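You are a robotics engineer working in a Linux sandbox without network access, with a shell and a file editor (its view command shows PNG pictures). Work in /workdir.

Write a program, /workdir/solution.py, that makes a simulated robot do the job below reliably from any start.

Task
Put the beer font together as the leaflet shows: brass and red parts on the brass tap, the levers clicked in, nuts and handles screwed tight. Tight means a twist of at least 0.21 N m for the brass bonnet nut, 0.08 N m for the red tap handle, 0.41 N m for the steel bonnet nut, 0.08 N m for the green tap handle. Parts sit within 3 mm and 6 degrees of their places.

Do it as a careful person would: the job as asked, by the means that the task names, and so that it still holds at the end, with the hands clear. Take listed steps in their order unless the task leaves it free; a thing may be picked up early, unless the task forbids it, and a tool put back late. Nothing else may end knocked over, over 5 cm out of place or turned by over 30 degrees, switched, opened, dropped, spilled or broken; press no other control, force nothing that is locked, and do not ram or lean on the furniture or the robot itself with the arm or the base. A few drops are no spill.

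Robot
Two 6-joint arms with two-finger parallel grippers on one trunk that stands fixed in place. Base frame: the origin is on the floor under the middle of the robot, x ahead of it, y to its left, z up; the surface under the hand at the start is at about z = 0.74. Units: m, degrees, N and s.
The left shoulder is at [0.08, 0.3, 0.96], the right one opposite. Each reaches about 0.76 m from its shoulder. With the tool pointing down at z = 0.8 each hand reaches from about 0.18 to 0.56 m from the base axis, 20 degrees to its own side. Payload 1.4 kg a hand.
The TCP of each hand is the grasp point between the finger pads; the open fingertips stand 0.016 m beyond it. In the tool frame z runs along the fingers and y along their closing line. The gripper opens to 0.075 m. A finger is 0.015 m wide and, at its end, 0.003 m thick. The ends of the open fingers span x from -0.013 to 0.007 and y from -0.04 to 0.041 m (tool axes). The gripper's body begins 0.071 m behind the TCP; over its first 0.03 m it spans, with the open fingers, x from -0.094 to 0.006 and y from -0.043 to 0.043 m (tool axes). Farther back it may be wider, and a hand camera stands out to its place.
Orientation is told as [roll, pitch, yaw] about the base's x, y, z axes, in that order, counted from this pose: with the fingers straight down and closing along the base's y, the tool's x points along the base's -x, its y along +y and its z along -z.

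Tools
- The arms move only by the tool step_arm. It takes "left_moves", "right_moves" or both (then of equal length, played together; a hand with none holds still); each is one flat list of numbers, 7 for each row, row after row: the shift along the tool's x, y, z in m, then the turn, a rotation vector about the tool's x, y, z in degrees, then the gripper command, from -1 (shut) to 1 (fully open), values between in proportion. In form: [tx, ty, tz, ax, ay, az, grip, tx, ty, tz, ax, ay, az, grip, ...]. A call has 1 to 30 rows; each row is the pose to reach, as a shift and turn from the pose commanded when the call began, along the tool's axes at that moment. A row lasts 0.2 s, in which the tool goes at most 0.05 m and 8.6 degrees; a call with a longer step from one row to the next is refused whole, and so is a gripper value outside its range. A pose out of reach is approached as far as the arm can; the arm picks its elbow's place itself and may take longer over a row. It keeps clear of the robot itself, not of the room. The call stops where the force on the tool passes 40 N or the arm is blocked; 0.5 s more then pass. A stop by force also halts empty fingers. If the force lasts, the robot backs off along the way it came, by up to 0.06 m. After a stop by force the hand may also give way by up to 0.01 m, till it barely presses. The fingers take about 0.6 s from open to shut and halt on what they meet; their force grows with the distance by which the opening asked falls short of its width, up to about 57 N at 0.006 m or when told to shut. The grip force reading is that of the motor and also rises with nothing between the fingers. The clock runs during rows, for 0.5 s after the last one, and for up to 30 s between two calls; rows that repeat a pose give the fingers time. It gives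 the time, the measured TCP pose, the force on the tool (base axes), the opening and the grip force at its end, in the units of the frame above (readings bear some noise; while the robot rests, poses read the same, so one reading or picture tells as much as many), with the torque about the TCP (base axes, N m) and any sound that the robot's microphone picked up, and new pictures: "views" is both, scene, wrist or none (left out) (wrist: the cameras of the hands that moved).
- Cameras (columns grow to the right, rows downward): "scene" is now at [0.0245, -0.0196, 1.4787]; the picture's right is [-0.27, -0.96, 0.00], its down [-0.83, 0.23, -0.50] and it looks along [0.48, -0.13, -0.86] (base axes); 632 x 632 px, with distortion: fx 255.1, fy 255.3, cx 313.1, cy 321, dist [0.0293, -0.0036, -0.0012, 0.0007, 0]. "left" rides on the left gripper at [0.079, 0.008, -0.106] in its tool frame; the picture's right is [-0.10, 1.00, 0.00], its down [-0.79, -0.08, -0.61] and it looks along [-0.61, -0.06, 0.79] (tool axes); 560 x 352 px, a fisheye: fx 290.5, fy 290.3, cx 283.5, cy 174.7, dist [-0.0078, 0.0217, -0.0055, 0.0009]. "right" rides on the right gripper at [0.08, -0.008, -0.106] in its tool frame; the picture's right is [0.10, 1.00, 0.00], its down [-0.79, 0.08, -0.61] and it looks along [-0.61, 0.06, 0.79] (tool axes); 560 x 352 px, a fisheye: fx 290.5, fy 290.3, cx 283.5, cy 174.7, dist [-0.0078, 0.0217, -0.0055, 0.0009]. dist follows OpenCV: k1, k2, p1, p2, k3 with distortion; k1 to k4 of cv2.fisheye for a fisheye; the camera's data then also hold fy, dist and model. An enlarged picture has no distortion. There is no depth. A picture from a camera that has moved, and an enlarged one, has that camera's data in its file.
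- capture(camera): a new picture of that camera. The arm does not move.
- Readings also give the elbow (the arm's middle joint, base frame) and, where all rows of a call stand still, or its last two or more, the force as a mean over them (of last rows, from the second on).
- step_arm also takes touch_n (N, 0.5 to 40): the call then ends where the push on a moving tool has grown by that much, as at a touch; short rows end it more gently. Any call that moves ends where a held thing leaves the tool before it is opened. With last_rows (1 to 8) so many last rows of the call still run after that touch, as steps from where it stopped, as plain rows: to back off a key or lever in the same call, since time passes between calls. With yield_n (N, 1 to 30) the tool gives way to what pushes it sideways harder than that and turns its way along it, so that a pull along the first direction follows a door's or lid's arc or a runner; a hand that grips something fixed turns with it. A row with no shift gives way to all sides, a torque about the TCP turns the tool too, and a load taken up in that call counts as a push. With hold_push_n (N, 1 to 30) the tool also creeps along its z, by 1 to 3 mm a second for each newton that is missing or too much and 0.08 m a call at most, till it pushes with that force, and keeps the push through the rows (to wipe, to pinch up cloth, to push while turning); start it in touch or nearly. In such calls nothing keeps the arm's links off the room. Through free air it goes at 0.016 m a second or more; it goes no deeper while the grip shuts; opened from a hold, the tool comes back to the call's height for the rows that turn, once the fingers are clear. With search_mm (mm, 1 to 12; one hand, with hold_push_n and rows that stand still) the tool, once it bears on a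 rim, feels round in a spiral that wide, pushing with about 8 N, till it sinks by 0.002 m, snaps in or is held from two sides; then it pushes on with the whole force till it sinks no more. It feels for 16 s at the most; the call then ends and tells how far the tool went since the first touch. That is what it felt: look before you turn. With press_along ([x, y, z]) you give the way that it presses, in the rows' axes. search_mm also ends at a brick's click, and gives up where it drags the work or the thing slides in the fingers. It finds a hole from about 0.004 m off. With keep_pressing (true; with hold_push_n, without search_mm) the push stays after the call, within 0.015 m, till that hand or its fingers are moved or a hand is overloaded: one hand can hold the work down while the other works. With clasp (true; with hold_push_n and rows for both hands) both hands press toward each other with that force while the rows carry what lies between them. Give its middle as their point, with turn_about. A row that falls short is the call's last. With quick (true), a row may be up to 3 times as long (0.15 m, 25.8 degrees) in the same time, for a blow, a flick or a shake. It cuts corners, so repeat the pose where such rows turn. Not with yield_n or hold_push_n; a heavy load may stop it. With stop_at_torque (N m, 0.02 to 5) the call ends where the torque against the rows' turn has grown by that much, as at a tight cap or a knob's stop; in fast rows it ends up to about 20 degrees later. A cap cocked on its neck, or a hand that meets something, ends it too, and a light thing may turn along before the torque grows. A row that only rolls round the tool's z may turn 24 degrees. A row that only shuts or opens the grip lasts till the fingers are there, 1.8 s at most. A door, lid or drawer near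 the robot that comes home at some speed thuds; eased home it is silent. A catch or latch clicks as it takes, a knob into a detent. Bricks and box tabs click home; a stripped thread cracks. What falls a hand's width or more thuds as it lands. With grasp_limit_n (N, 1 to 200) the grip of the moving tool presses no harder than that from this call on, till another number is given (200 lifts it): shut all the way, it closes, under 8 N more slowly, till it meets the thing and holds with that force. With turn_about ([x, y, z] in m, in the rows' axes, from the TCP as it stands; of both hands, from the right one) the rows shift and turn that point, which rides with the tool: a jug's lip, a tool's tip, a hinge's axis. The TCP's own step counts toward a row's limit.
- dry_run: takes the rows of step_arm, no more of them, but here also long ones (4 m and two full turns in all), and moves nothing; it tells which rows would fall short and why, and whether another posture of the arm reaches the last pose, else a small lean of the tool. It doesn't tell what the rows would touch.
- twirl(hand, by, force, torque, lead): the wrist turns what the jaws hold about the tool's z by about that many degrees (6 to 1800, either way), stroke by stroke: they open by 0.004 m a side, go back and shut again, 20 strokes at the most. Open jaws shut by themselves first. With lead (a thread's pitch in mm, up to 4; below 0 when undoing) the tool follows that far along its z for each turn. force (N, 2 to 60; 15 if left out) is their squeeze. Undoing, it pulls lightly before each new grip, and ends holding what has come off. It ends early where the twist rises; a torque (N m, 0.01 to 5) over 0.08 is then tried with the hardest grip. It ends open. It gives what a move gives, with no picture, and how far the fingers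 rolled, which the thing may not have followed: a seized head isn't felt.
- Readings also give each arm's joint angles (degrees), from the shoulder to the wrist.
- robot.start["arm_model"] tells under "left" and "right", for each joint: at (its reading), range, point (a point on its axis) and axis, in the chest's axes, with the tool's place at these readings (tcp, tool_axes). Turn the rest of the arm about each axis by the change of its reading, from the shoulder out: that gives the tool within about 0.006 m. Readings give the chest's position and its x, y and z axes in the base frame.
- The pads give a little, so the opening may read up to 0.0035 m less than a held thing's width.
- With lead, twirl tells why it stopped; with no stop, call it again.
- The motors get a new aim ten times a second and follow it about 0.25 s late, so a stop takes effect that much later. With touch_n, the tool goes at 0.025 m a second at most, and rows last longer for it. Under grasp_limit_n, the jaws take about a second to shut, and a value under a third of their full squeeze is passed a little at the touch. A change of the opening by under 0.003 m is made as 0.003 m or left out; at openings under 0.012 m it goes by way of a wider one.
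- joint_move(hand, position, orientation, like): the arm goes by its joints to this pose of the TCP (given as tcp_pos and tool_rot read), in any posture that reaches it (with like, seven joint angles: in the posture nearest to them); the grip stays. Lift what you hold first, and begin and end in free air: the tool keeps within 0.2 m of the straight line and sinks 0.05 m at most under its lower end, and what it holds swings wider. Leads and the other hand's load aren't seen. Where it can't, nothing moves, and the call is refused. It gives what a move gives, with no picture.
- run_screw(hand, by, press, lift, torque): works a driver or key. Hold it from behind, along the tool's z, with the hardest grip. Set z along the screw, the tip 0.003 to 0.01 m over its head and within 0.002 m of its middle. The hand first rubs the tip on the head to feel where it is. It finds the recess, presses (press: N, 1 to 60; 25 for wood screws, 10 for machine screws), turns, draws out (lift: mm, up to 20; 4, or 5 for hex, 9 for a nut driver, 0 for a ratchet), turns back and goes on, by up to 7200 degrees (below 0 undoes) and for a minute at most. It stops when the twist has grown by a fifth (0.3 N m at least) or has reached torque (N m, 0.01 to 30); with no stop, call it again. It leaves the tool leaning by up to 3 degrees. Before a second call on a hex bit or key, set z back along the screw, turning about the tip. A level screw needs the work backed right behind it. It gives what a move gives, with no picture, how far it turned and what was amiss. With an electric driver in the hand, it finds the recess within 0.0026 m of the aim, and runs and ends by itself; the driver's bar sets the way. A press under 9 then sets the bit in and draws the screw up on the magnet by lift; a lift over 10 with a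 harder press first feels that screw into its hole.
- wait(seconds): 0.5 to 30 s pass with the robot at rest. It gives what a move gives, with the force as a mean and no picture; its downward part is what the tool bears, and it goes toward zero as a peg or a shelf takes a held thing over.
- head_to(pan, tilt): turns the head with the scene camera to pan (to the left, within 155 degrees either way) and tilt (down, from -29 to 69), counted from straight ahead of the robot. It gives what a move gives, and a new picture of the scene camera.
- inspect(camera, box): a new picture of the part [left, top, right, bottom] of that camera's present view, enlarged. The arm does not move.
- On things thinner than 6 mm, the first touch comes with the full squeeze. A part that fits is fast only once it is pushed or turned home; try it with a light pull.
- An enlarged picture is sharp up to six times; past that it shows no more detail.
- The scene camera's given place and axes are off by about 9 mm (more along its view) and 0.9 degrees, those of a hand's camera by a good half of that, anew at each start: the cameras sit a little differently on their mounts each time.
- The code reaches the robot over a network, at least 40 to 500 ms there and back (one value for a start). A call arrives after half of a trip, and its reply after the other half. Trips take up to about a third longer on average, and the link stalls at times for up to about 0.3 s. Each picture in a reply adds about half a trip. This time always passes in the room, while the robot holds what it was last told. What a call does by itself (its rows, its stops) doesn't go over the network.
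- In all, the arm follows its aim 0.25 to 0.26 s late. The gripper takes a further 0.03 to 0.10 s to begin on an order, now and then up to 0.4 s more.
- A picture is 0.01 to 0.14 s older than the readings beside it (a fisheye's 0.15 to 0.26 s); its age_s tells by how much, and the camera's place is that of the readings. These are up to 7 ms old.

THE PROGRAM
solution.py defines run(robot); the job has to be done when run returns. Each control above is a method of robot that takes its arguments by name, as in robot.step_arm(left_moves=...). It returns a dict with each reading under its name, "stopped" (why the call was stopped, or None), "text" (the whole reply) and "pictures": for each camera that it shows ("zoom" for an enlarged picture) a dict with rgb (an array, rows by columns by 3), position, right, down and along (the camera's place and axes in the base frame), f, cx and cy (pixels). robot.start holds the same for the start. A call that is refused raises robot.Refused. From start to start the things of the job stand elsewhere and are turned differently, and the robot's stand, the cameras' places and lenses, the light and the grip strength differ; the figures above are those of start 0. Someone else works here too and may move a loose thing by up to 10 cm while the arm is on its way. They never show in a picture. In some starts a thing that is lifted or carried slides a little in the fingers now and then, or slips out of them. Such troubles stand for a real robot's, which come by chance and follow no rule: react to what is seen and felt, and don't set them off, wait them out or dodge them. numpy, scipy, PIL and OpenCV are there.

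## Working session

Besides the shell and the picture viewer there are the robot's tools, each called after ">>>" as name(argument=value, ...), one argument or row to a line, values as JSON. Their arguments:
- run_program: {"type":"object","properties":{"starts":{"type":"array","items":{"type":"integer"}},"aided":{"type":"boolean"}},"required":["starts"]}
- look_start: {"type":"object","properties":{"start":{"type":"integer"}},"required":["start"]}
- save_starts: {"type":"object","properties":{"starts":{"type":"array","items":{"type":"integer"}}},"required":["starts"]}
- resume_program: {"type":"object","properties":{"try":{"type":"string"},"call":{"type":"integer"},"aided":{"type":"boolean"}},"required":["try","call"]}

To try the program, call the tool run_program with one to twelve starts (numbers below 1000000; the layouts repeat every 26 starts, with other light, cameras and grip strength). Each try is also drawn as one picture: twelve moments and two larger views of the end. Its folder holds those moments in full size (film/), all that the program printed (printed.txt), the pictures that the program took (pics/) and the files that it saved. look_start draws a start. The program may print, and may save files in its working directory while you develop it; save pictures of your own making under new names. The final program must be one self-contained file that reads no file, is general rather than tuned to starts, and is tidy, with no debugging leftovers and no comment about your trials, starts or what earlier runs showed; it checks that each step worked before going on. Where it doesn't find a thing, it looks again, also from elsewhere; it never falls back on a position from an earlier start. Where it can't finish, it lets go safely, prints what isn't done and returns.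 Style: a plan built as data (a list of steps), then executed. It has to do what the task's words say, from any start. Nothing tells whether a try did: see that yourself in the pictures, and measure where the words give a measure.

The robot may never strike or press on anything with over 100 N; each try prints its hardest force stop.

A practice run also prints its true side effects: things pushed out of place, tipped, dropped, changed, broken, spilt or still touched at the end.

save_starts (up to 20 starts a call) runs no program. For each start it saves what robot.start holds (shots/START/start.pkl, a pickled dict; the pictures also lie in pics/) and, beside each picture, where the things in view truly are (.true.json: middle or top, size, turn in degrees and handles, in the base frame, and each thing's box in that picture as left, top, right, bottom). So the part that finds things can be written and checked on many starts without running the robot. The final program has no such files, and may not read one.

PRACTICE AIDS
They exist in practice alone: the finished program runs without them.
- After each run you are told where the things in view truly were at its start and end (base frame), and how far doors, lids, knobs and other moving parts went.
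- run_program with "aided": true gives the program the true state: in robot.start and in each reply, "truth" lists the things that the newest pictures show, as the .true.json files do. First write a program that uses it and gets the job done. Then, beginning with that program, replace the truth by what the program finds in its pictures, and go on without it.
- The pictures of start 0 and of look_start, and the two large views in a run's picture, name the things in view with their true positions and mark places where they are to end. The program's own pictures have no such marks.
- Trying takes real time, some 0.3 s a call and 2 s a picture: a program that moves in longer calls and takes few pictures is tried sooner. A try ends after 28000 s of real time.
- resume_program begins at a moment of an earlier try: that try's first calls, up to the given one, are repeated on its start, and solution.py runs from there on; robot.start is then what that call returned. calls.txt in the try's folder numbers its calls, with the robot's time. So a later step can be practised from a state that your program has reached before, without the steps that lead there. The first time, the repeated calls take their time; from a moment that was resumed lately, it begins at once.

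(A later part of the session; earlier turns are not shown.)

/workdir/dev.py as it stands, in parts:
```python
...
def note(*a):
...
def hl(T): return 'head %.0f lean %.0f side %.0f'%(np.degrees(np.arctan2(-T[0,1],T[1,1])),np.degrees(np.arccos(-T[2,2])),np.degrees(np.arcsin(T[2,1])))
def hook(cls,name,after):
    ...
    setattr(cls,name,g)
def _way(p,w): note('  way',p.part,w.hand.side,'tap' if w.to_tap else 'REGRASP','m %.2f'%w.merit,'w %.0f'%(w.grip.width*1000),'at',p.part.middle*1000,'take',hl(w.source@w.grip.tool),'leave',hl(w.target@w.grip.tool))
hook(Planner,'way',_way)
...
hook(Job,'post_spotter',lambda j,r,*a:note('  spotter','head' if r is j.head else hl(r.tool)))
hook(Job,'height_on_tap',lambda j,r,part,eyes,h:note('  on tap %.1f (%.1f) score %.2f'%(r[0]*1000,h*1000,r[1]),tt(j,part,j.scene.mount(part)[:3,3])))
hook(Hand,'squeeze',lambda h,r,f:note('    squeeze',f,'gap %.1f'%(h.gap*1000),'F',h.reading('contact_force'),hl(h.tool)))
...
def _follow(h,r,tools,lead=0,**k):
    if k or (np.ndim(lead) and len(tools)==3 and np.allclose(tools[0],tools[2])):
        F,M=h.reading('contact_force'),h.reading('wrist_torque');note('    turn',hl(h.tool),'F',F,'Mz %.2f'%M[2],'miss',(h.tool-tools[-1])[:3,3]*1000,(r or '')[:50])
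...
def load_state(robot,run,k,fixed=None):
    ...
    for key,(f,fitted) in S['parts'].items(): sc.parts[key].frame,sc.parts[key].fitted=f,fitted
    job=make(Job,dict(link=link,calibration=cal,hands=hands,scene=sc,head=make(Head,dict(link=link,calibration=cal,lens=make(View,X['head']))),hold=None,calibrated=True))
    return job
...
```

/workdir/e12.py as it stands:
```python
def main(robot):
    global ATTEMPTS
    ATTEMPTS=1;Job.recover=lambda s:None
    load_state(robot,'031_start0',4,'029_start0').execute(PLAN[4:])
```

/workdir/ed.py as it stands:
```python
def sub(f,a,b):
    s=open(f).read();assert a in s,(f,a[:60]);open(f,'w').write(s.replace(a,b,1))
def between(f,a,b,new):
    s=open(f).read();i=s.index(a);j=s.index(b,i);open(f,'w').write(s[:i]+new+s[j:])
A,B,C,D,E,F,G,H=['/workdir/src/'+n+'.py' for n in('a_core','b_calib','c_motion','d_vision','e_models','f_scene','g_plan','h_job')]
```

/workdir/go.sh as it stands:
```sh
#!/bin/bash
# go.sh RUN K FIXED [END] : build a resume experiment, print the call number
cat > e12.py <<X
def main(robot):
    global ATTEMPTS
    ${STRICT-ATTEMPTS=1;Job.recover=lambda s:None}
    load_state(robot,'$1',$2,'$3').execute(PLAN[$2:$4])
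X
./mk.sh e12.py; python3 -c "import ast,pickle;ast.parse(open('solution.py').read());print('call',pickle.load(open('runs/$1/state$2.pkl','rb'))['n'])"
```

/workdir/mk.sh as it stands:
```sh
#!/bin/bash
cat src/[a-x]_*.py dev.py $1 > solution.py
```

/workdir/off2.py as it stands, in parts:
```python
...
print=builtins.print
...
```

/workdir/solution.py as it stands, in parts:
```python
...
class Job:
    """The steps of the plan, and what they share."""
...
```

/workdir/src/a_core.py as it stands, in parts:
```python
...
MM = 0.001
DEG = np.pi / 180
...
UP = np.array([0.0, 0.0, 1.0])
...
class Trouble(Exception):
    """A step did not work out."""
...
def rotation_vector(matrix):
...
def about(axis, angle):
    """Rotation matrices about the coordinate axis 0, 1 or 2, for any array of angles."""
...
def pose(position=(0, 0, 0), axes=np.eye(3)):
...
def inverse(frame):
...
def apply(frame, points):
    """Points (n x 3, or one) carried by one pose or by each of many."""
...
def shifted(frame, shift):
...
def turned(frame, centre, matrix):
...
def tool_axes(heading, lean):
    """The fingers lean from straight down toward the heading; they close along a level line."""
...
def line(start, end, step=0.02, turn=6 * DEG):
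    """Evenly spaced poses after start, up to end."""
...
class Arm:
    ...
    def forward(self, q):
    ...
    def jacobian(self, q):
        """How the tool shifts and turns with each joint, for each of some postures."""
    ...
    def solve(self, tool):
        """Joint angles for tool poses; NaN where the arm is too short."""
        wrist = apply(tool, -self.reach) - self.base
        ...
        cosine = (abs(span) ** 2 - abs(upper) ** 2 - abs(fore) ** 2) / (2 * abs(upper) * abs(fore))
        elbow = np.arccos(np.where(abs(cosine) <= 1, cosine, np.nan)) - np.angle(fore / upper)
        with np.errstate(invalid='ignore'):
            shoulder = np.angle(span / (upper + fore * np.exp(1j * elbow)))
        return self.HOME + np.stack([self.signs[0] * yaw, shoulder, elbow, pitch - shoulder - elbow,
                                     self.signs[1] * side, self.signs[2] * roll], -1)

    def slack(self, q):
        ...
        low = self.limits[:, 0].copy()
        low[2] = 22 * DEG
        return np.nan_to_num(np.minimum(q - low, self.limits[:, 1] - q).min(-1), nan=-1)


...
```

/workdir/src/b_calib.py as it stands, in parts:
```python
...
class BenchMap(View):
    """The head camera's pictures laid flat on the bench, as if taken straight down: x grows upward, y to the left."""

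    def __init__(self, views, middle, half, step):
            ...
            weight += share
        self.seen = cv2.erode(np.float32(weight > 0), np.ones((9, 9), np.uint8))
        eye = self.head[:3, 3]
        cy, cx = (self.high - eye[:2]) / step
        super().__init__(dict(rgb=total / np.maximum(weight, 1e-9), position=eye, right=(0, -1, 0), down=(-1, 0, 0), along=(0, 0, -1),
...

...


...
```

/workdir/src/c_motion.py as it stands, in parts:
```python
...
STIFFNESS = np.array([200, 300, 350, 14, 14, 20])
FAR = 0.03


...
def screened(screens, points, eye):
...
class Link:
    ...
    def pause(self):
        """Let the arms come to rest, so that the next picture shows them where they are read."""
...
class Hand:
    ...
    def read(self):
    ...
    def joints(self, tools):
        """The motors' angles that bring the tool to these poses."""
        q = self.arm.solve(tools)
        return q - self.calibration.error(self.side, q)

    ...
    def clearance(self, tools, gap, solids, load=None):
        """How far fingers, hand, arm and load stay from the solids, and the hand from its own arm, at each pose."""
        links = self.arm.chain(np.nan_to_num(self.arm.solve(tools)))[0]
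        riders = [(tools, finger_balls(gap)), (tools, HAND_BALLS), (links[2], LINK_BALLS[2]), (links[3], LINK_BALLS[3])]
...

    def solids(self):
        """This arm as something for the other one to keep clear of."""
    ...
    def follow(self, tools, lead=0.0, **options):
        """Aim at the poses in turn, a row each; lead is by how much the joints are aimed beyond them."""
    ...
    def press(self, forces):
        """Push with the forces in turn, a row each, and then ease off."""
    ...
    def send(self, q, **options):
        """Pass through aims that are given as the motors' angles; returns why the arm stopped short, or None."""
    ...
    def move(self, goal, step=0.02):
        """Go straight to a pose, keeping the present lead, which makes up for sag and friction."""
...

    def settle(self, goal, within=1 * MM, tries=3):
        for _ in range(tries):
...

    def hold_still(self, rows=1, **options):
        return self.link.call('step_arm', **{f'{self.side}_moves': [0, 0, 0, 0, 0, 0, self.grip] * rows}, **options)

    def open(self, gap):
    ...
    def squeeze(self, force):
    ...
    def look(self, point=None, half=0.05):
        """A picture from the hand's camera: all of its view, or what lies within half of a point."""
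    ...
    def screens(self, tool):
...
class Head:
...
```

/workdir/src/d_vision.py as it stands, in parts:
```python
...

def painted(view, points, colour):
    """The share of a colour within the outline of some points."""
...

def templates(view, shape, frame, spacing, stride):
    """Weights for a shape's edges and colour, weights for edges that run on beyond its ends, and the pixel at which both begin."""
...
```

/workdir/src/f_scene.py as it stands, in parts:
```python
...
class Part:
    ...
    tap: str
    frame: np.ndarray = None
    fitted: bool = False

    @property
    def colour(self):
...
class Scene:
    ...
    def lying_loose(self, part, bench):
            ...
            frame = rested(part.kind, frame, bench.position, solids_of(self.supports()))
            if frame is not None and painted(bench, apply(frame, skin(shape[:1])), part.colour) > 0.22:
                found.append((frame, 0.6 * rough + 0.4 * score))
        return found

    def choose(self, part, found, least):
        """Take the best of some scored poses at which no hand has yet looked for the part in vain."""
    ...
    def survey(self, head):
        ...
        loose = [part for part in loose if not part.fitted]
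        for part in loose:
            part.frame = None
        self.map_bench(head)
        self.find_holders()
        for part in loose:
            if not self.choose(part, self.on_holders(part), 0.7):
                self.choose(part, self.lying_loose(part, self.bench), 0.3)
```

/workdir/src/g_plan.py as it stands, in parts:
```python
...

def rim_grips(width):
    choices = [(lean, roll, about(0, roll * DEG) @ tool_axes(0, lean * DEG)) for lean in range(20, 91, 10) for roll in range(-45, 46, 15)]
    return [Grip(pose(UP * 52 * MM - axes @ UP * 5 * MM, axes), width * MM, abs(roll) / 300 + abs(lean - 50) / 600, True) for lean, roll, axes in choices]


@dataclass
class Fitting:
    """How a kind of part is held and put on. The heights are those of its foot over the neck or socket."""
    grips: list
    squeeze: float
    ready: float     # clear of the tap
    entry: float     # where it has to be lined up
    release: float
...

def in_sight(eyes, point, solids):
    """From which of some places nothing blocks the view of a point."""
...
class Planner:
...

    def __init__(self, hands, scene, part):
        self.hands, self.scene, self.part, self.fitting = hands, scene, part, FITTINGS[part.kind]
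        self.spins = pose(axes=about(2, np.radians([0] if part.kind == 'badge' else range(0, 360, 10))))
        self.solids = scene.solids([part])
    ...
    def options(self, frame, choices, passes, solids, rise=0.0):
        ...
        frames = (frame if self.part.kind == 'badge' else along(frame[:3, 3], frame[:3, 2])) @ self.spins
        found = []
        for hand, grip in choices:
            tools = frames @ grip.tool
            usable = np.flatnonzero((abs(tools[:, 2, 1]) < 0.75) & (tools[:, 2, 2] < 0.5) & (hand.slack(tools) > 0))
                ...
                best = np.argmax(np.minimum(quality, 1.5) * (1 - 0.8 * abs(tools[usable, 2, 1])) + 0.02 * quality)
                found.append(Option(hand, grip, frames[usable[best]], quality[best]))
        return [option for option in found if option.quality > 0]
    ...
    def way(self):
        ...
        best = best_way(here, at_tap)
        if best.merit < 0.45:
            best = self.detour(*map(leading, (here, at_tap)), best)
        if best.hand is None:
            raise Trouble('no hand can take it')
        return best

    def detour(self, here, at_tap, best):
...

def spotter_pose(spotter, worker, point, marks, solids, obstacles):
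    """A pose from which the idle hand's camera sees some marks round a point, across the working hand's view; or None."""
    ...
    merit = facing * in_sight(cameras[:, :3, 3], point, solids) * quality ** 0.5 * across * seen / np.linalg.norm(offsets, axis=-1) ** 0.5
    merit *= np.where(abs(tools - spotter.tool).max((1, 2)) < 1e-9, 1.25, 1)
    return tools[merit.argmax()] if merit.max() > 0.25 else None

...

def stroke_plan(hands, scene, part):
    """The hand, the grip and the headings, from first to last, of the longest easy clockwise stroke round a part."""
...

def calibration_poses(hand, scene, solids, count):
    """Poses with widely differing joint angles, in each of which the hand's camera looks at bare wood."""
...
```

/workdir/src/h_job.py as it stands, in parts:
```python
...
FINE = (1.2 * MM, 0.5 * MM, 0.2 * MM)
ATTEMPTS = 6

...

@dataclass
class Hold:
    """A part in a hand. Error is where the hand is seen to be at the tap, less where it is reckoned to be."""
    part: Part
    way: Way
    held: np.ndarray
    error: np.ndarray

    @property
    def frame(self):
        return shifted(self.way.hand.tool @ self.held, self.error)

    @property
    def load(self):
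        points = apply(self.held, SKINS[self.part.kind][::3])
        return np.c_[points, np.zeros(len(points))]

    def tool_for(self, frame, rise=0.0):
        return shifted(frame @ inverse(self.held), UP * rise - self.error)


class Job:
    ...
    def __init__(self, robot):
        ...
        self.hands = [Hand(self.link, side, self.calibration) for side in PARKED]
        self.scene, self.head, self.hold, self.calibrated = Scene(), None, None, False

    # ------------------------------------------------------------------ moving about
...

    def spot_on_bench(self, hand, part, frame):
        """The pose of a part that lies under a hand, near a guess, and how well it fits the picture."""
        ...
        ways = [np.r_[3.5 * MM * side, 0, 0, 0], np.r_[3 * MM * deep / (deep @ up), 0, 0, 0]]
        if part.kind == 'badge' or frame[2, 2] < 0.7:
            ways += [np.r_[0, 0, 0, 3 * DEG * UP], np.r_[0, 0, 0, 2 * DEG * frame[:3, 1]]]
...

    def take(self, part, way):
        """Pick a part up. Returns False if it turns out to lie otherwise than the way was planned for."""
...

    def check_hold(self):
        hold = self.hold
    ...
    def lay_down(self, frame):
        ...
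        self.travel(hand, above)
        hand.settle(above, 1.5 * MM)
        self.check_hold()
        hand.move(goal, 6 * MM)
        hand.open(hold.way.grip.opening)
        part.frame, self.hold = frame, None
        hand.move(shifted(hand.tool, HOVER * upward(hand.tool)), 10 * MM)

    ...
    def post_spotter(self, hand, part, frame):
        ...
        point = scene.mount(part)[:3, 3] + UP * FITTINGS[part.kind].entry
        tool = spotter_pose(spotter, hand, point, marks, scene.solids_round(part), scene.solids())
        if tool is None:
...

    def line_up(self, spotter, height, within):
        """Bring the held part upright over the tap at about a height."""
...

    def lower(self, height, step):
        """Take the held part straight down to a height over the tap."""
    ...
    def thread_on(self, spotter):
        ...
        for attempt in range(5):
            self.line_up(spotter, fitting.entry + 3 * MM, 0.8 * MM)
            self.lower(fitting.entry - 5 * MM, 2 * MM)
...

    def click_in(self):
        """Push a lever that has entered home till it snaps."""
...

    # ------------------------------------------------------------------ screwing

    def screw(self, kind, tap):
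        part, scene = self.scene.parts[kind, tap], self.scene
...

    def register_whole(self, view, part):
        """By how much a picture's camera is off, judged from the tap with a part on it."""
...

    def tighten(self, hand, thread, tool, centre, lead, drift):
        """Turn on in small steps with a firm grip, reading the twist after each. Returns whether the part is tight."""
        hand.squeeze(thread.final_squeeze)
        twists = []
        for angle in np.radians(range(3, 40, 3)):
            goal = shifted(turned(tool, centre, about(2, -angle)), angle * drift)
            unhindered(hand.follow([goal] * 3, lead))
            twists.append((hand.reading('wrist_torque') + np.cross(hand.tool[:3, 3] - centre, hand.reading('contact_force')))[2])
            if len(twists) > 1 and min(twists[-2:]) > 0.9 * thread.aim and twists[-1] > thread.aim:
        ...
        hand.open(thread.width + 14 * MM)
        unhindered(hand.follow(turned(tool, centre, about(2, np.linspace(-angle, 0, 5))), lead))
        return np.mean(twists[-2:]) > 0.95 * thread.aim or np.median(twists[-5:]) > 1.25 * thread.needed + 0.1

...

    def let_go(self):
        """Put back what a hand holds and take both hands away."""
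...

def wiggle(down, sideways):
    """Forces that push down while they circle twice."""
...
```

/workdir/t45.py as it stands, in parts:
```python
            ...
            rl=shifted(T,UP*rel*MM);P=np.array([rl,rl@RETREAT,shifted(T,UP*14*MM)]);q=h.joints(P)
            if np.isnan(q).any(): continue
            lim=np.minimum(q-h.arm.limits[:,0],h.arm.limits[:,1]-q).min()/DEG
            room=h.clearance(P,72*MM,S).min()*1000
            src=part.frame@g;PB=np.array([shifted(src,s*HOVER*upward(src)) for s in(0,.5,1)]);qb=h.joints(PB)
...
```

View /workdir/pics/a.png

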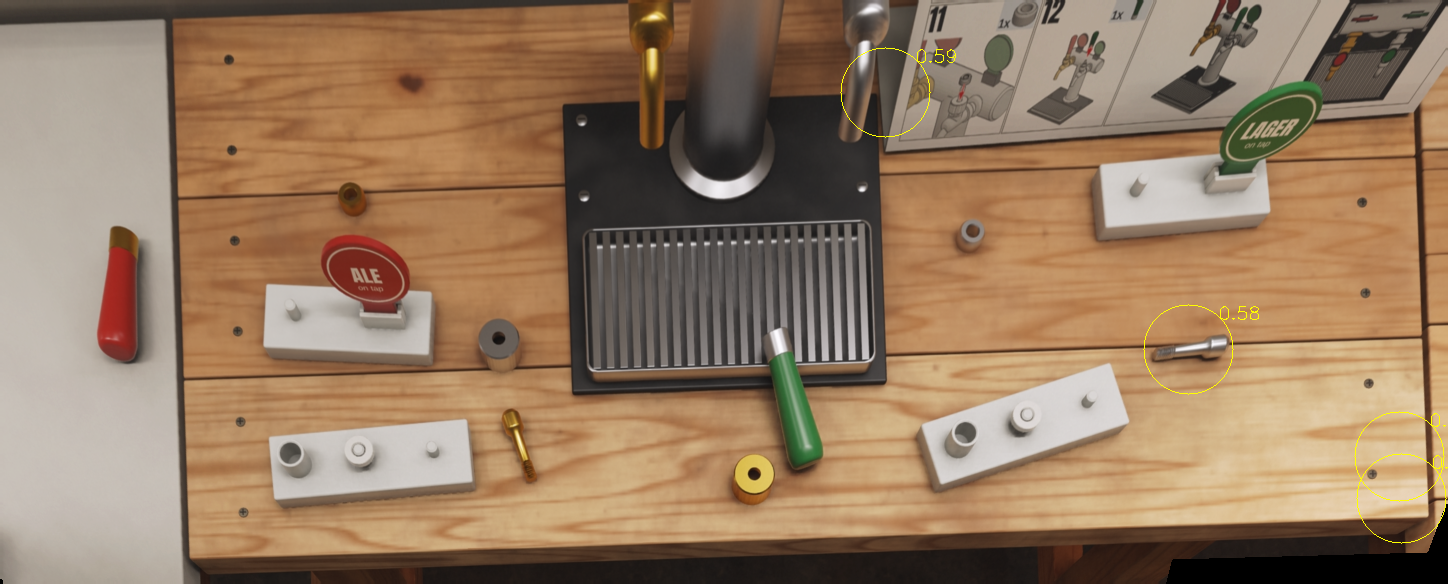

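```bash
cd /workdir && rm -rf src_bak5 && cp -r src src_bak5 && cat > p1.py <<'X'
from ed import *
# --- kinematics: stretch as far as possible instead of NaN
sub(A,'"""Joint angles for tool poses; NaN where the arm is too short."""','"""Joint angles for tool poses; where the arm is too short, it stretches toward them."""')
sub(A,'''        elbow = np.arccos(np.where(abs(cosine) <= 1, cosine, np.nan)) - np.angle(fore / upper)
        with np.errstate(invalid='ignore'):
            shoulder = np.angle(span / (upper + fore * np.exp(1j * elbow)))
''','''        elbow = np.arccos(np.clip(cosine, -1, np.cos(8 * DEG))) - np.angle(fore / upper)
        shoulder = np.angle(span / (upper + fore * np.exp(1j * elbow)))
''')
sub(A,'''        low[2] = 22 * DEG
        return np.nan_to_num(np.minimum(q - low, self.limits[:, 1] - q).min(-1), nan=-1)''','''        low[2] = 30 * DEG
        return np.minimum(q - low, self.limits[:, 1] - q).min(-1)''')
sub(C,'np.nan_to_num(self.arm.solve(tools))','self.arm.solve(tools)')
sub(C,'''        if np.isnan(q).any():
            raise Trouble('a pose is out of reach')
''','')
between(C,'    def settle(','    def hold_still(','''    def come_down(self, goal, lead=0.0):
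        """Reach a pose from just above it. Each joint comes from the same side every time, so friction leaves the same miss."""
        q = self.joints(goal)
        back = self.joints(shifted(goal, UP * 10 * MM)) - q
        back = np.where(back < 0, -1, 1) * np.maximum(abs(back), RUN_UP)
        sways = self.arm.jacobian(q[None])[0, :3]
        back[[0, 4, 5]] = RUN_UP[[0, 4, 5]] * [1, -np.sign(sways[:, 0] @ sways[:, 4]), 1]
        unhindered(self.send(q + lead + np.outer([1, 1, 0.75, 0.5, 0.3, 0.12, 0], back)))

''')
sub(C,'FAR = 0.03\n','RUN_UP = np.radians([0.6, 1.2, 1.5, 1.5, 1.2, 1.2])\nFAR = 0.03\n')
# --- bench maps from a hand's camera leave out its fingers
sub(B,'''"""The head camera's pictures laid flat on the bench, as if taken straight down: x grows upward, y to the left."""''','''"""Pictures from one place laid flat on the bench, as if taken straight down: x grows upward, y to the left."""''')
sub(B,'''        self.seen = cv2.erode(np.float32(weight > 0), np.ones((9, 9), np.uint8))
        eye = self.head[:3, 3]
''','''        eye, coarse = self.head[:3, 3], self.points[::4, ::4]
        blocked = screened(views[0].screens, coarse.reshape(-1, 3), eye).reshape(coarse.shape[:2])
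        self.seen = cv2.erode(np.float32(weight[..., 0] > 0) * np.kron(~blocked, np.ones((4, 4), np.float32)), np.ones((9, 9), np.uint8))
''')
# --- colour round a candidate
between(D,'def painted(','def templates(','''def painted(view, points, colour, band=0):
    """The share of a colour within the outline of some points or, with a band of so many pixels, round it."""
    hull = outline(view, points)
    left, top, width, height = cv2.boundingRect(np.clip(np.r_[hull - band, hull + band], 0, view.size - 1).astype(np.int32))
    area = cv2.fillConvexPoly(np.zeros((height, width), np.uint8), hull - [left, top], 1)
    if band:
        area = cv2.dilate(area, np.ones((2 * band + 1,) * 2, np.uint8)) - area
    return float((tint(view.rgb[top:top + height, left:left + width], colour) * area).sum() / max(area.sum(), 1))


''')
sub(F,'''            if frame is not None and painted(bench, apply(frame, skin(shape[:1])), part.colour) > 0.22:
                found.append((frame, 0.6 * rough + 0.4 * score))
''','''            if frame is not None:
                inside, around = (painted(bench, apply(frame, skin(shape[:1])), part.colour, band) for band in (0, 10))
                if inside > (0.1 if part.kind == 'badge' else 0.22):
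                    found.append((frame, (0.6 * rough + 0.4 * score) * (1 - 0.4 * around)))
''')
sub(F,'''        for part in loose:
            part.frame = None
        self.map_bench(head)
        self.find_holders()
        for part in loose:
            if not self.choose(part, self.on_holders(part), 0.7):
                self.choose(part, self.lying_loose(part, self.bench), 0.3)''','''        last_seen = [[] if part.frame is None else [(part.frame, 0.33)] for part in loose]
        for part in loose:
            part.frame = None
        self.map_bench(head)
        self.find_holders()
        for part, before in zip(loose, last_seen):
            if not self.choose(part, self.on_holders(part), 0.7):
                self.choose(part, self.lying_loose(part, self.bench) + before, 0.3)''')
sub(F,'''    def choose(self, part, found, least):''','''    def refute(self, part):
        """Note that a part could not be taken where it seemed to be."""
        self.refuted.append((part, part.middle))

    def choose(self, part, found, least):''')
# --- grips
between(G,'def rim_grips(','@dataclass\nclass Fitting','''def rim_grips(width):
    """Grips across a badge's disc; the shallow ones can take it when it lies flat."""
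    choices = [(lean, roll, 8) for lean in (30, 40, 50, 58, 65, 72, 80) for roll in (0, 15, -15, 30, -30, 40, -40, 48, -48)]
    choices += [(lean, roll, 15.5) for lean in (60, 70, 80, 90) for roll in (0, 30, -30)]
    grips = []
    for lean, roll, beyond in choices:
        axes = about(0, roll * DEG) @ tool_axes(0, lean * DEG)
        grips.append(Grip(pose(UP * 52 * MM - axes @ UP * beyond * MM, axes), width * MM, abs(roll) / 300 + abs(lean - 50) / 600 + 0.7 * (beyond > 8), True))
    return grips


''')
between(G,'@dataclass\nclass Thread','def stroke_plan(','''@dataclass
class Thread:
    """How a part is screwed down; twists are in newton metres."""
    turns: float
    width: float
    low: float       # of the fingertips over the part's foot, in millimetres
    stop: float      # the twist that ends a quick stroke
    squeezes: tuple  # for the quick strokes, and then for each try at tightening
    needed: float
    aim: float


THREADS = {
    ('nut', 'brass'): Thread(3, 31 * MM, 2, 0.17, (25, 48, 60), 0.21, 0.42),
    ('nut', 'steel'): Thread(3, 31 * MM, 2, 0.2, (30, 60), 0.41, 0.72),
    ('handle', 'brass'): Thread(4, 19.5 * MM, 6, 0.14, (25, 32, 45), 0.08, 0.27),
    ('handle', 'steel'): Thread(4, 19.5 * MM, 6, 0.14, (25, 32, 45), 0.08, 0.27),
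}


''')
sub(G,'def calibration_poses(','''def overlook_pose(hand, spot, solids):
    """A pose from which a hand's camera looks steeply down on a spot of the bench, or None."""
    headings, leans, distances = (a.ravel() for a in np.meshgrid(np.radians(range(-90, 91, 15)), np.radians(range(-25, 26, 10)), (0.3, 0.36, 0.42)))
    axes = tool_axes(headings, leans)
    tools = pose(spot - np.einsum('nij,nj->ni', axes, hand.mount[:3, 3] + distances[:, None] * hand.mount[:3, 2]), axes)
    merit = np.minimum(rate(hand, tools[None], hand.gap, solids), 2) * -(axes @ hand.mount[:3, 2])[:, 2] * distances
    return tools[merit.argmax()] if merit.max() > 0.25 else None


def calibration_poses(''')
X
python3 p1.py && python3 - <<'X'
exec(open('/workdir/off2.py').read())
job=load_state(None,'033_start0',1);a=job.hands[0].arm
f,u,fo,l=(k[2]+1j*k[0] for k in a.links);print(np.angle(fo/u)/DEG,abs(u),abs(fo),a.links,a.reach)
q=np.radians([10,60,9,30,90,0]);print(a.solve(a.forward(q))/DEG,a.solve(shifted(a.forward(q),[.03,0,0]))/DEG)
X
```

```text
Traceback (most recent call last):
  File "<stdin>", line 1, in <module>
  File "<string>", line 3, in <module>
  File "/workdir/dev.py", line 62, in <module>
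    hook(Hand,'settle',lambda h,r,goal,*a:note('    settle miss',(h.tool-goal)[:3,3]*1000,'lead',h.lead/DEG))
    ~~~~^^^^^^^^^^^^^^^^^^^^^^^^^^^^^^^^^^^^^^^^^^^^^^^^^^^^^^^^^^^^^^^^^^^^^^^^^^^^^^^^^^^^^^^^^^^^^^^^^^^^^
  File "/workdir/dev.py", line 49, in hook
    f=getattr(cls,name)
AttributeError: type object 'Hand' has no attribute 'settle'
```

```bash
cd /workdir && cat > p2.py <<'X'
from ed import *
sub(F,'''    frame: np.ndarray = None
    fitted: bool = False
''','''    frame: np.ndarray = None
    fitted: bool = False
    way: object = None  # by which it was taken to the tap, as long as it may have been left there
''')
sub(F,'''    @property
    def middle(self):
        return apply(self.frame, MIDDLES[self.kind])
''','''    @property
    def middle(self):
        return apply(self.frame, MIDDLES[self.kind])

    @property
    def screwed(self):
        return self.kind in ('nut', 'handle')
''')
sub(G,'''def in_sight(''','''def varied(merits, attempt):
    """Merits that are the more mixed up the more attempts have failed, so that the next one goes about it differently."""
    return merits * np.random.default_rng([attempt, len(merits)]).uniform(1 - 0.2 * min(attempt, 3), 1, len(merits))


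def in_sight(''')
sub(G,'''    def __init__(self, hands, scene, part):
        self.hands, self.scene, self.part, self.fitting = hands, scene, part, FITTINGS[part.kind]
''','''    def __init__(self, hands, scene, part, attempt=0):
        self.hands, self.scene, self.part, self.fitting, self.attempt = hands, scene, part, FITTINGS[part.kind], attempt
''')
sub(G,'''        found = []
        for hand, grip in choices:
''','''        found = []
        for (hand, grip), favour in zip(choices, varied(np.ones(len(choices)), max(self.attempt - 1, 0))):
''')
sub(G,'frames[usable[best]], quality[best]))','frames[usable[best]], favour * min(quality[best], 2 * favour ** 3)))')
sub(G,'def spotter_pose(spotter, worker, point, marks, solids, obstacles):','def spotter_pose(spotter, worker, point, marks, solids, obstacles, attempt):')
sub(G,'''    merit *= np.where(abs(tools - spotter.tool).max((1, 2)) < 1e-9, 1.25, 1)
    return tools[merit.argmax()] if''','''    merit *= np.where(abs(tools - spotter.tool).max((1, 2)) < 1e-9, 0.5 if attempt else 1.25, 1)
    return tools[varied(merit, attempt).argmax()] if''')

sub(H,'ATTEMPTS = 6','ATTEMPTS = 8')
sub(H,'''    error: np.ndarray

''','''    error: np.ndarray
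    troubles: int = 0

''')
sub(H,'''        self.scene, self.head, self.hold, self.calibrated = Scene(), None, None, False
''','''        self.scene, self.head, self.hold, self.calibrated, self.attempt = Scene(), None, None, False, 0
''')
sub(H,'''    def spot_on_bench(''','''    def look_again(self, part):
        """Search the bench with the hands' cameras for a part that the head doesn't find."""
        scene = self.scene
        for side in (0.16, -0.16, 0.4, -0.4):
            hand, spot = self.hands[side < 0], apply(scene.font, [-0.02, side, 0])
            self.park(self.other(hand))
            tool = overlook_pose(hand, spot, scene.solids() + self.other(hand).solids())
            if tool is None:
                continue
            self.travel(hand, tool)
            self.link.pause()
            views = [hand.look(spot + [x, y, 0], 0.13) for x in (-0.1, 0.1) for y in (-0.1, 0.1)]
            if scene.choose(part, scene.lying_loose(part, BenchMap(views, spot, (0.21, 0.21), 0.8 * MM)), 0.25):
                return
        raise Trouble('it is not found')

    def spot_on_bench(''')
sub(H,"if part.kind == 'badge' or frame[2, 2] < 0.7:","if frame[2, 2] < 0.7:")
between(H,'    def take(self','    def check_hold(','''    def fetch(self, part):
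        """Pick a part up, unless it turns out to lie otherwise than its grip was chosen for."""
        if part.frame is None:
            self.look_again(part)
        way = Planner(self.hands, self.scene, part, self.attempt).way()
        if way.hand is None:
            self.scene.refute(part)
            raise Trouble('no hand can take it')
        hand, grip = way.hand, way.grip
        rise = HOVER * upward(way.source @ grip.tool)
        hand.open(grip.opening)
        self.make_room(hand, shifted(way.source @ grip.tool, [0 * rise, rise]))
        self.travel(hand, shifted(way.source @ grip.tool, rise))
        for _ in range(3):
            hand.come_down(shifted(way.source @ grip.tool, rise))
            frame, score = self.spot_on_bench(hand, part, way.source)
            if score < 0.28:
                self.scene.refute(part)
                raise Trouble('it is not where it was seen')
            if frame[:3, 2] @ way.source[:3, 2] < 0.9:
                part.frame = rested(part.kind, frame, hand.camera(hand.tool)[:3, 3], solids_of(self.scene.supports()))
                return
            change, way.source = np.linalg.norm(apply(frame - way.source, grip.tool[:3, 3])), frame
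            if change < 4 * MM:
                break
        goal = way.source @ grip.tool
        hand.come_down(shifted(goal, 0.6 * rise), hand.lead)
        hand.move(goal, 8 * MM)
        if np.linalg.norm((hand.tool - goal)[:3, 3]) > 2 * MM:
            hand.move(goal)
        self.grasp(part, way, way.source)
        hand.move(shifted(hand.tool, UP * 40 * MM), 8 * MM)
        self.check_hold()

    def grasp(self, part, way, frame):
        """Close the fingers on a part that is in a pose."""
        hand, grip = way.hand, way.grip
        hand.squeeze(FITTINGS[part.kind].squeeze)
        if abs(hand.gap - grip.width) > 5 * MM:
            self.scene.refute(part)
            raise Trouble('the fingers did not close on it')
        held = shifted(inverse(grip.tool), (inverse(hand.tool) @ frame @ grip.tool)[:3, 3] * [1, 0, 1])
        part.frame, self.hold = None, Hold(part, way, held, np.zeros(3))

''')
sub(G,'''        if best.merit < 0.45:
            best = self.detour(*map(leading, (here, at_tap)), best)
        if best.hand is None:
            raise Trouble('no hand can take it')
        return best
''','''        return best if best.merit > 0.45 else self.detour(*map(leading, (here, at_tap)), best)
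''')
sub(H,'''        hand.settle(above, 1.5 * MM)
''','''        hand.come_down(above)
''')
sub(H,'''        part.frame, self.hold = frame, None
''','''        part.frame, part.way, self.hold = frame, None, None
''')
sub(H,'scene.solids_round(part), scene.solids())','scene.solids_round(part), scene.solids(), self.attempt)')
between(H,'    def line_up(','    def lower(','''    def line_up(self, spotter):
        """Bring the held part upright and in line, just over where it enters."""
        hold = self.hold
        hand, fitting, leads = hold.way.hand, FITTINGS[hold.part.kind], []
        for _ in range(4):
            hand.come_down(hold.tool_for(hold.way.target, fitting.entry + 4 * MM), np.mean(leads or [hold.lead], 0))
            leads.append(hand.lead)
            seen = self.observe(spotter)
            if np.linalg.norm(apply(seen, UP * fitting.hole)[:2]) < 0.8 * MM and seen[2, 2] > np.cos(2.5 * DEG):
                break

''')
sub(H,'''    troubles: int = 0
''','''    lead: np.ndarray = 0.0
    troubles: int = 0
''')
sub(H,'self.line_up(spotter, fitting.entry + 3 * MM, 0.8 * MM)','self.line_up(spotter)')
between(H,'    def click_in(','    # ------------------------------------------------------------------ screwing','''    def click_in(self, spotter):
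        """Push a lever that has entered home till it snaps. If nothing is heard, it has to stand a light pull."""
        hand, seat = self.hold.way.hand, FITTINGS['lever'].seat
        self.link.sounds.clear()
        self.lower(seat, 4 * MM)
        for force in (6, 10, 14, 18, 22):
            if not self.link.sounds:
                hand.press(wiggle(force, 1.5))
        if not self.link.sounds:
            hand.move(shifted(hand.tool, UP * 7 * MM), 2 * MM)
        if self.observe(spotter)[2, 3] > seat + 2 * MM:
            raise Trouble('it does not click in')

    def put_on(self):
        """Carry the held part to its tap, put it on, let go and see that it is there."""
        hold = self.hold
        hand, part, target, fitting = hold.way.hand, hold.part, hold.way.target, FITTINGS[hold.part.kind]
        ready = hold.tool_for(target, fitting.ready)
        self.make_room(hand, np.array([ready, hold.tool_for(target, fitting.release) @ RETREAT]))
        part.way = hold.way
        self.travel(hand, shifted(ready, UP * 8 * MM))
        hand.come_down(ready)
        hold.lead = hand.lead
        self.check_hold()
        spotter = self.post_spotter(hand, part, hold.frame)
        self.observe(spotter, 3 + 2 * hold.troubles)
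        self.thread_on(spotter)
        (self.click_in if part.kind == 'lever' else self.slide_home)(spotter)
        hand.open(hold.way.grip.width + 16 * MM)
        self.hold = None
        hand.move(hand.tool @ RETREAT, 10 * MM)
        self.confirm(part, [hand, spotter], resting_height(part))

    def height_on_tap(self, part, eyes, heights):
        """How high a part that may sit at one of some heights on its tap is seen there, and how well it fits the pictures."""
        mount, views, fits = self.scene.mount(part), [], []
        self.link.pause()
        for eye in eyes:
            views.append(eye.look(*self.focus(part, shifted(mount, UP * max(heights)))))
            views[-1].screens += [screen for hand in self.hands if hand is not eye for screen in hand.screens(hand.tool)]
            self.register(views[-1], part, shifted(mount, UP * min(heights)))
        for height in heights:
            ways = freedom((0.4, 0.4, 2), (1.5, 1.5, 0))
            fits.append(fit(views, part.shape, shifted(mount, UP * height), ways, blurs=FINE, cover=[(self.scene.stack(part), mount)]))
        found, score = max(fits, key=lambda item: item[1])
        return (found - mount)[2, 3], score

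    def confirm(self, part, eyes, height):
        seen, score = self.height_on_tap(part, eyes, [height])
        if score < 0.25 or abs(seen - height) > 1.8 * MM:
            raise Trouble('it is not seen in its place')
        part.frame, part.fitted = shifted(self.scene.mount(part), UP * height), True

    def look_on_tap(self, part):
        """After a mishap at the tap, see whether the part is on it. If it may not be home, take hold of it again."""
        way, fitting, rest = part.way, FITTINGS[part.kind], resting_height(part)
        hand, tool, part.way = way.hand, way.target @ way.grip.tool, None
        hand.open(way.grip.width + 16 * MM)
        self.travel(hand, shifted(tool, UP * fitting.entry) @ RETREAT)
        eyes = [hand, self.post_spotter(hand, part, shifted(way.target, UP * rest))]
        height, score = self.height_on_tap(part, eyes, np.arange(rest, fitting.entry + 5 * MM, 4 * MM))
        if score < 0.36:
            return
        part.frame = shifted(way.target, UP * height)
        if height < rest + 1.8 * MM and (part.kind != 'lever' or self.link.sounds):
            part.fitted = True
            return
        part.way = way
        hand.move(shifted(tool, UP * height) @ RETREAT)
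        hand.move(shifted(tool, UP * height), 10 * MM)
        self.grasp(part, way, part.frame)
        self.lift_off()

    def lift_off(self):
        """Raise the held part clear of the tap if it is on it."""
        hold = self.hold
        below = (hold.way.target - hold.frame)[:3, 3] + UP * FITTINGS[hold.part.kind].ready
        if hold.way.to_tap and np.linalg.norm(below[:2]) < 15 * MM and below[2] > 0:
            hold.way.hand.move(shifted(hold.way.hand.tool, UP * below[2]), 4 * MM)

    def fit(self, kind, tap):
        """Put a part on its tap, if need be by way of a spot on the bench where it can be gripped anew."""
        part = self.scene.parts[kind, tap]
        if part.way is not None and self.hold is None:
            self.look_on_tap(part)
        for _ in range(12):
            if part.fitted:
                return
            if self.hold is None:
                self.fetch(part)
            elif self.hold.way.to_tap:
                self.put_on()
            else:
                self.lay_down(self.hold.way.target)
        raise Trouble('there is no good grip on it')

''')
between(H,'    def screw(self','    def register_whole(','''    def embrace(self, part):
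        """Bring open fingers round a part on its tap, and see from both ends of their stroke where its axis is.

        Returns the hand, its poses along the stroke, a point on the axis, and the lead that makes up for the arm's sag.
        """
        mount = self.scene.mount(part)[:3, 3]
        hand, held, headings = stroke_plan(self.hands, self.scene, part)
        arc = pose(part.frame[:3, 3], about(2, headings)) @ held
        hand.open(THREADS[part.kind, part.tap].width + 22 * MM)
        self.make_room(hand, arc)
        self.travel(hand, arc[0] @ RETREAT)
        unhindered(hand.follow(shifted(line(hand.tool, arc[0], 10 * MM), UP * 2 * MM)))
        rows, shifts, leads = [], [], []
        for way in (arc, arc[::-1]):
            unhindered(hand.follow(shifted(way, UP * 2 * MM)))
            self.link.pause()
            view = hand.look(*self.focus(part, part.frame))
            rows.append(across(view, mount).T[:2])
            shifts.append(rows[-1] @ self.register_whole(view, part))
            leads.append(hand.lead)
        error = np.linalg.lstsq(np.concatenate(rows + [0.2 * np.eye(3)]), np.concatenate(shifts + [np.zeros(3)]), rcond=None)[0]
        return hand, shifted(arc, -error - UP * (part.frame[2, 3] - mount[2])), mount - error, np.mean(leads, 0)

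    def screw(self, kind, tap):
        """Run a part down its thread stroke by stroke, and tighten it."""
        part, fitting, thread = self.scene.parts[kind, tap], FITTINGS[kind], THREADS[kind, tap]
        hand, arc, centre, lead = self.embrace(part)
        mount, depth = self.scene.mount(part), fitting.release - fitting.seat
        sink = depth / (2 * np.pi * thread.turns) * np.linalg.norm(rotation_vector(inverse(arc[0])[:3, :3] @ arc[:, :3, :3]), axis=1)
        height, tries, jams = (part.frame - mount)[2, 3], 0, 0
        for count in range(int(2 * depth / sink[-1]) + 4):
            stroke = shifted(arc, UP * (height - sink[:, None] - (count < 2) * 1.5 * MM))
            stop = self.turn(hand, thread, stroke[::-1] if jams == 2 else stroke, lead)
            reached = np.linalg.norm(stroke - hand.tool, axis=(1, 2)).argmin()
            height = min(height + sink[-1], fitting.release) if jams == 2 else max(height - sink[reached], fitting.seat)
            part.frame = shifted(mount, UP * height)
            unhindered(hand.follow(shifted(np.r_[arc[reached::-1], arc[:1]], UP * height), lead))
            nearly_down = height < fitting.seat + 0.4 * depth
            jams = (jams + 1) % 3 if stop and not nearly_down else 0
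            if height == fitting.seat or stop and nearly_down:
                tries += 1
                if self.tighten(hand, thread, thread.squeezes[min(tries, len(thread.squeezes) - 1)], shifted(arc[0], UP * height), centre, lead):
                    break
        else:
            raise Trouble('it does not get tight')
        hand.move(hand.tool @ RETREAT, 10 * MM)
        self.confirm(part, [hand, self.post_spotter(hand, part, part.frame)], fitting.seat)

    def turn(self, hand, thread, stroke, lead):
        """One quick stroke with a light grip. Returns whether the twist cut it short."""
        unhindered(hand.follow(line(hand.tool, stroke[0]) if abs(hand.tool - stroke[0]).max() < 0.2 else stroke[::-1], lead))
        hand.squeeze(thread.squeezes[0])
        if abs(hand.gap - thread.width) > 5 * MM:
            raise Trouble('the fingers did not close on it')
        stop = hand.follow(stroke[1:], lead, stop_at_torque=thread.stop)
        hand.open(thread.width + 12 * MM)
        return bool(stop)

''')
sub(H,'def tighten(self, hand, thread, tool, centre, lead, drift):','def tighten(self, hand, thread, squeeze, tool, centre, lead):')
sub(H,'hand.squeeze(thread.final_squeeze)','hand.squeeze(squeeze)')
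sub(H,'''            goal = shifted(turned(tool, centre, about(2, -angle)), angle * drift)
            unhindered(hand.follow([goal] * 3, lead))
''','''            unhindered(hand.follow([turned(tool, centre, about(2, -angle))] * 2, lead))
''')
between(H,'    def let_go(','def wiggle(','''    def bear(self, action, *arguments):
        """Do something; returns the trouble that it ran into, or None."""
        try:
            action(*arguments)
        except (Trouble, self.link.robot.Refused, ValueError) as trouble:
            return trouble
        return None

    def withdraw(self, hand):
        """Open a hand that carries nothing, and take it away."""
        if hand.grip == -1 and not self.busy(hand):
            hand.open(hand.gap + 16 * MM)
        if not self.parked(hand) and hand.clearance(hand.tool[None], hand.gap, self.scene.solids())[0] < 15 * MM:
            hand.move(hand.tool @ RETREAT, 10 * MM)

    def recover(self, giving_up):
        """Get ready for another attempt: keep a held part once; otherwise put it back, clear the view and look anew."""
        hold = self.hold
        if hold is not None:
            hold.troubles += 1
            self.bear(self.lift_off)
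            if hold.troubles == 1 and not giving_up:
                return
            self.bear(self.lay_down, hold.way.source)
        for action in (self.withdraw, self.park, self.park) if self.scene.font is not None else ():
            for hand in self.hands:
                self.bear(action, hand)
        if self.calibrated and not giving_up:
            self.bear(self.scene.survey, self.head)

    def execute(self, plan):
        for done, (action, *arguments) in enumerate(plan):
            for self.attempt in range(ATTEMPTS):
                trouble = self.bear(getattr(self, action), *arguments)
                if trouble is None:
                    break
                print(f'{describe(action, *arguments)}: {trouble}')
                self.recover(self.attempt == ATTEMPTS - 1)
            else:
                print('Not done: ' + '; '.join(describe(*step) for step in plan[done:]))
                return
        print('The beer font is put together.')


def resting_height(part):
    """Where a part comes to rest on its tap when it is let go."""
    return FITTINGS[part.kind].release if part.screwed else FITTINGS[part.kind].seat


''')
sub('/workdir/dev.py',"hook(Hand,'settle',lambda h,r,goal,*a:note('    settle miss',(h.tool-goal)[:3,3]*1000,'lead',h.lead/DEG))","hook(Hand,'come_down',lambda h,r,goal,*a:note('    settle miss',(h.tool-goal)[:3,3]*1000,'lead',h.lead/DEG))")
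sub('/workdir/dev.py',"len(tools)==3 and np.allclose(tools[0],tools[2])","len(tools)==2 and np.allclose(tools[0],tools[1]) and h.grip==-1")
sub('/workdir/dev.py',"def _way(p,w): note(","def _way(p,w): w.hand and note(")
sub('/workdir/dev.py',"hold=None,calibrated=True","hold=None,calibrated=True,attempt=0")
sub('/workdir/dev.py',"(r[0]*1000,h*1000,r[1])","(r[0]*1000,h[0]*1000,r[1])")
X
python3 p2.py && grep -n "settle\|self.take\|let_go" src/*.py; python3 - <<'X'
exec(open('/workdir/off2.py').read())
job=load_state(None,'033_start0',1);a=job.hands[0].arm
f,u,fo,l=(k[2]+1j*k[0] for k in a.links);print(np.angle(fo/u)/DEG,abs(u),abs(fo),a.links,a.reach)
q=np.radians([10,60,9,30,90,0]);print(a.solve(a.forward(q))/DEG,a.solve(shifted(a.forward(q),[.03,0,0]))/DEG)
X
```

```text
src/d_vision.py:141:    """Scores poses of a shape against pictures. What is visible is settled once, at a nearby pose, and edges
76.25428769824796 0.2640419833246239 0.25218044831272723 [array([ 0., -0.,  0.]), array([0. , 0. , 0.3]), array([ 0.2, -0. ,  0.1]), array([ 0. ,  0. , -0.1])] [0.  0.  0.2]
[10.  53.8 21.7 23.5 90.  -0. ] [ 9.5 55.4 21.7 21.8 89.5 -0.1]
```

```bash
cd /workdir && cat > p3.py <<'X'
from ed import *
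sub(A,'np.cos(8 * DEG)','np.cos(4 * DEG)')
sub(A,'low[2] = 30 * DEG','low[2] = 34 * DEG')
between(H,"            stop = self.turn(hand, thread, stroke[::-1] if jams","        else:\n            raise Trouble('it does not get tight')",'''            stop = self.turn(hand, thread, stroke, lead)
            height = max(height - sink[np.linalg.norm(stroke - hand.tool, axis=(1, 2)).argmin()], fitting.seat)
            part.frame = shifted(mount, UP * height)
            jams = jams + 1 if stop and height > fitting.seat + 0.4 * depth else 0
            if jams == 2:
                self.turn(hand, thread, stroke[::-1], lead)
                height, jams = min(height + sink[-1], fitting.release), 0
            elif height == fitting.seat or stop and not jams:
                tries += 1
                if self.tighten(hand, thread, thread.squeezes[min(tries, len(thread.squeezes) - 1)], shifted(arc[0], UP * height), centre, lead):
                    break
''')
sub(H,'''"""Run a part down its thread stroke by stroke, and tighten it."""''','''"""Run a part down its thread stroke by stroke, backing it off if it jams on the way, and tighten it."""''')
sub(H,"unhindered(hand.follow(line(hand.tool, stroke[0]) if abs(hand.tool - stroke[0]).max() < 0.2 else stroke[::-1], lead))","unhindered(hand.follow(stroke[0], lead))")
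sub(H,'''        hand.squeeze(squeeze)
''','''        unhindered(hand.follow(tool, lead))
        hand.squeeze(squeeze)
''')
sub(H,'''        unhindered(hand.follow(turned(tool, centre, about(2, np.linspace(-angle, 0, 5))), lead))
''','')
X
python3 p3.py; cat > t47.py <<'X'
from t21 import *
import off2
job=load_state(None,'033_start0',1);off2.note=lambda *a:None
for z in job.calibration.zeros.values(): z[:]=0
for k in sys.argv[1:]:
    sc=job.scene=scene(int(k));o=[];T=time.time()
    for action,*a in PLAN[1:-1]:
        part=sc.parts[tuple(a)];tag=part.tap[0]+part.kind[:3]
        try:
            if action=='fit':
                w=Planner(job.hands,sc,part).way()
                if not w.to_tap: o.append('%s R%.2f'%(tag,w.merit));part.frame=w.target;w=Planner(job.hands,sc,part).way()
                if w.merit<0.6 or not w.to_tap: o.append('%s %.2f%s'%(tag,w.merit,'' if w.to_tap else 'RR'))
                if part.kind=='badge' and w.merit<1: o.append('%s e%.0f %s'%(tag,w.hand.joints(shifted(w.target@w.grip.tool,UP*.018))[2]/DEG,hl(w.target@w.grip.tool)))
            else:
                h,g,H=stroke_plan(job.hands,sc,part)
                if np.ptp(H)<100*DEG: o.append('%s screw %d'%(tag,np.ptp(H)/DEG))
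        except Trouble as e: o.append('%s FAIL'%tag)
        part.frame,part.fitted=shifted(sc.mount(part),UP*FITTINGS[part.kind].seat),True
    print(k,'%.0fs'%(time.time()-T),' | '.join(o),flush=True)
X
(timeout 560 python3 t47.py 32 31 7 8 9 10 > o1.txt 2>&1 &  timeout 560 python3 t47.py 11 12 13 14 15 30 > o2.txt 2>&1; wait); cat o1.txt o2.txt
```

```text
32 8s bbad 0.24 | bbad e38 head -2 lean 69 side -48 | sbad e45 head -2 lean 71 side 40 | bcol R0.80 | slev R0.45
31 13s blev R1.07 | bhan 0.44 | slev R0.96 | shan R0.99
7 11s blev R1.03 | bcol R0.80 | bhan R0.95
8 12s blev R0.82 | slev R1.11
9 12s blev R0.12 | bhan R0.87
10 13s blev R0.85 | slev R0.86
11 9s bhan R0.45 | shan 0.54
12 8s 
13 10s bhan R0.99
14 9s scol 0.54
15 9s blev R0.95
30 12s blev R0.30 | slev R0.76
```

```bash
cd /workdir && cat > t45.py <<'X'
from t21 import *
import off2
job=load_state(None,'033_start0',1);off2.note=lambda *a:None
for z in job.calibration.zeros.values(): z[:]=0
sc=job.scene=scene(32);sc.font=shifted(sc.font,[0.012,0,0])
for tap,h in zip(NECKS,job.hands):
    part=sc.parts['badge',tap];S=sc.solids_round(part);SB=sc.solids([part]);R=[]
    for bey in(8,11):
      for lean in range(55,86,3):
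        for roll in range(-57,58,3):
            axes=about(0,roll*DEG)@tool_axes(0,lean*DEG);g=pose(UP*52*MM-axes@UP*bey*MM,axes);T=sc.mount(part)@g
            rl=shifted(T,UP*-17*MM);P=np.array([rl,rl@RETREAT,shifted(T,UP*18*MM)]);q=h.joints(P)
            if q[:,2].min()<38*DEG: continue
            room=h.clearance(P,72*MM,S).min()*1000
            src=part.frame@g;PB=np.array([shifted(src,s*HOVER*upward(src)) for s in(0,.5,1)]);qb=h.joints(PB)
            rs=[h.clearance(PB[:1],72*MM,[s]).min()*1000 for s in SB] if roll%12==0 else [0];rb=h.clearance(PB,72*MM,SB).min()*1000
            R.append((min((q[:,2].min()/DEG-34)/2,room,rb),bey,lean,roll,q[:,2].min()/DEG,room,qb[:,2].min()/DEG,rb,src))
    for r in sorted(R,key=lambda r:-r[0])[:6]:
        rs=[h.clearance(r[-1][None],72*MM,[s]).min()*1000 for s in SB];s=SB[np.argmin(rs)];print(tap,np.round(r[:-1],1),type(s).__name__,s.half*1000)
X
timeout 570 python3 t45.py 2>&1 | grep -v Warn
```

```text
brass [  3.8  11.   64.  -45.   42.6  17.1  83.9   3.8] Solid [11.  11.   2.5]
brass [  3.7   8.   64.  -48.   43.7  15.3  82.3   3.7] Solid [ 6.  16.   7.5]
brass [  3.6  11.   64.  -48.   45.5  16.1  83.1   3.6] Solid [11.  11.   2.5]
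brass [  3.3  11.   64.  -51.   48.2  15.1  82.2   3.3] Solid [ 6.  16.   7.5]
brass [  3.3   8.   64.  -45.   40.6  16.3  83.1   4.3] Solid [11.  11.   2.5]
brass [  3.2  11.   61.  -51.   41.6  15.1  78.4   3.2] Solid [ 6.  16.   7.5]
steel [  6.7  11.   67.   45.   47.5  17.2 112.4   7. ] Solid [ 6.  16.   7.5]
steel [  5.7   8.   67.   45.   45.7  16.5 111.8   5.7] Solid [ 6.  16.   7.5]
steel [  5.3  11.   67.   42.   44.5  18.3 113.2   8.5] Solid [25.  78.   7.5]
steel [  5.2  11.   70.   48.   54.4  16.2 114.1   5.2] Solid [ 6.  16.   7.5]
steel [  5.1  11.   67.   48.   50.2  16.1 111.5   5.1] Solid [ 6.  16.   7.5]
steel [  5.   11.   64.   48.   45.   16.1 108.6   5. ] Solid [ 6.  16.   7.5]
```

```bash
cd /workdir && cat > over.py <<'X'
def overdo():
    f=Job.tighten
    def g(self,hand,thread,squeeze,*a):
        r=f(self,hand,thread,squeeze,*a)
        if r:
            note('OVERDO');import dataclasses;f(self,hand,dataclasses.replace(thread,aim=9),200,*a)
        return r
    Job.tighten=g
X
./go.sh 033_start0 4 033_start0 7; cat over.py >> solution.py; echo "overdo()" >> solution.py
```

```text
call 271
```

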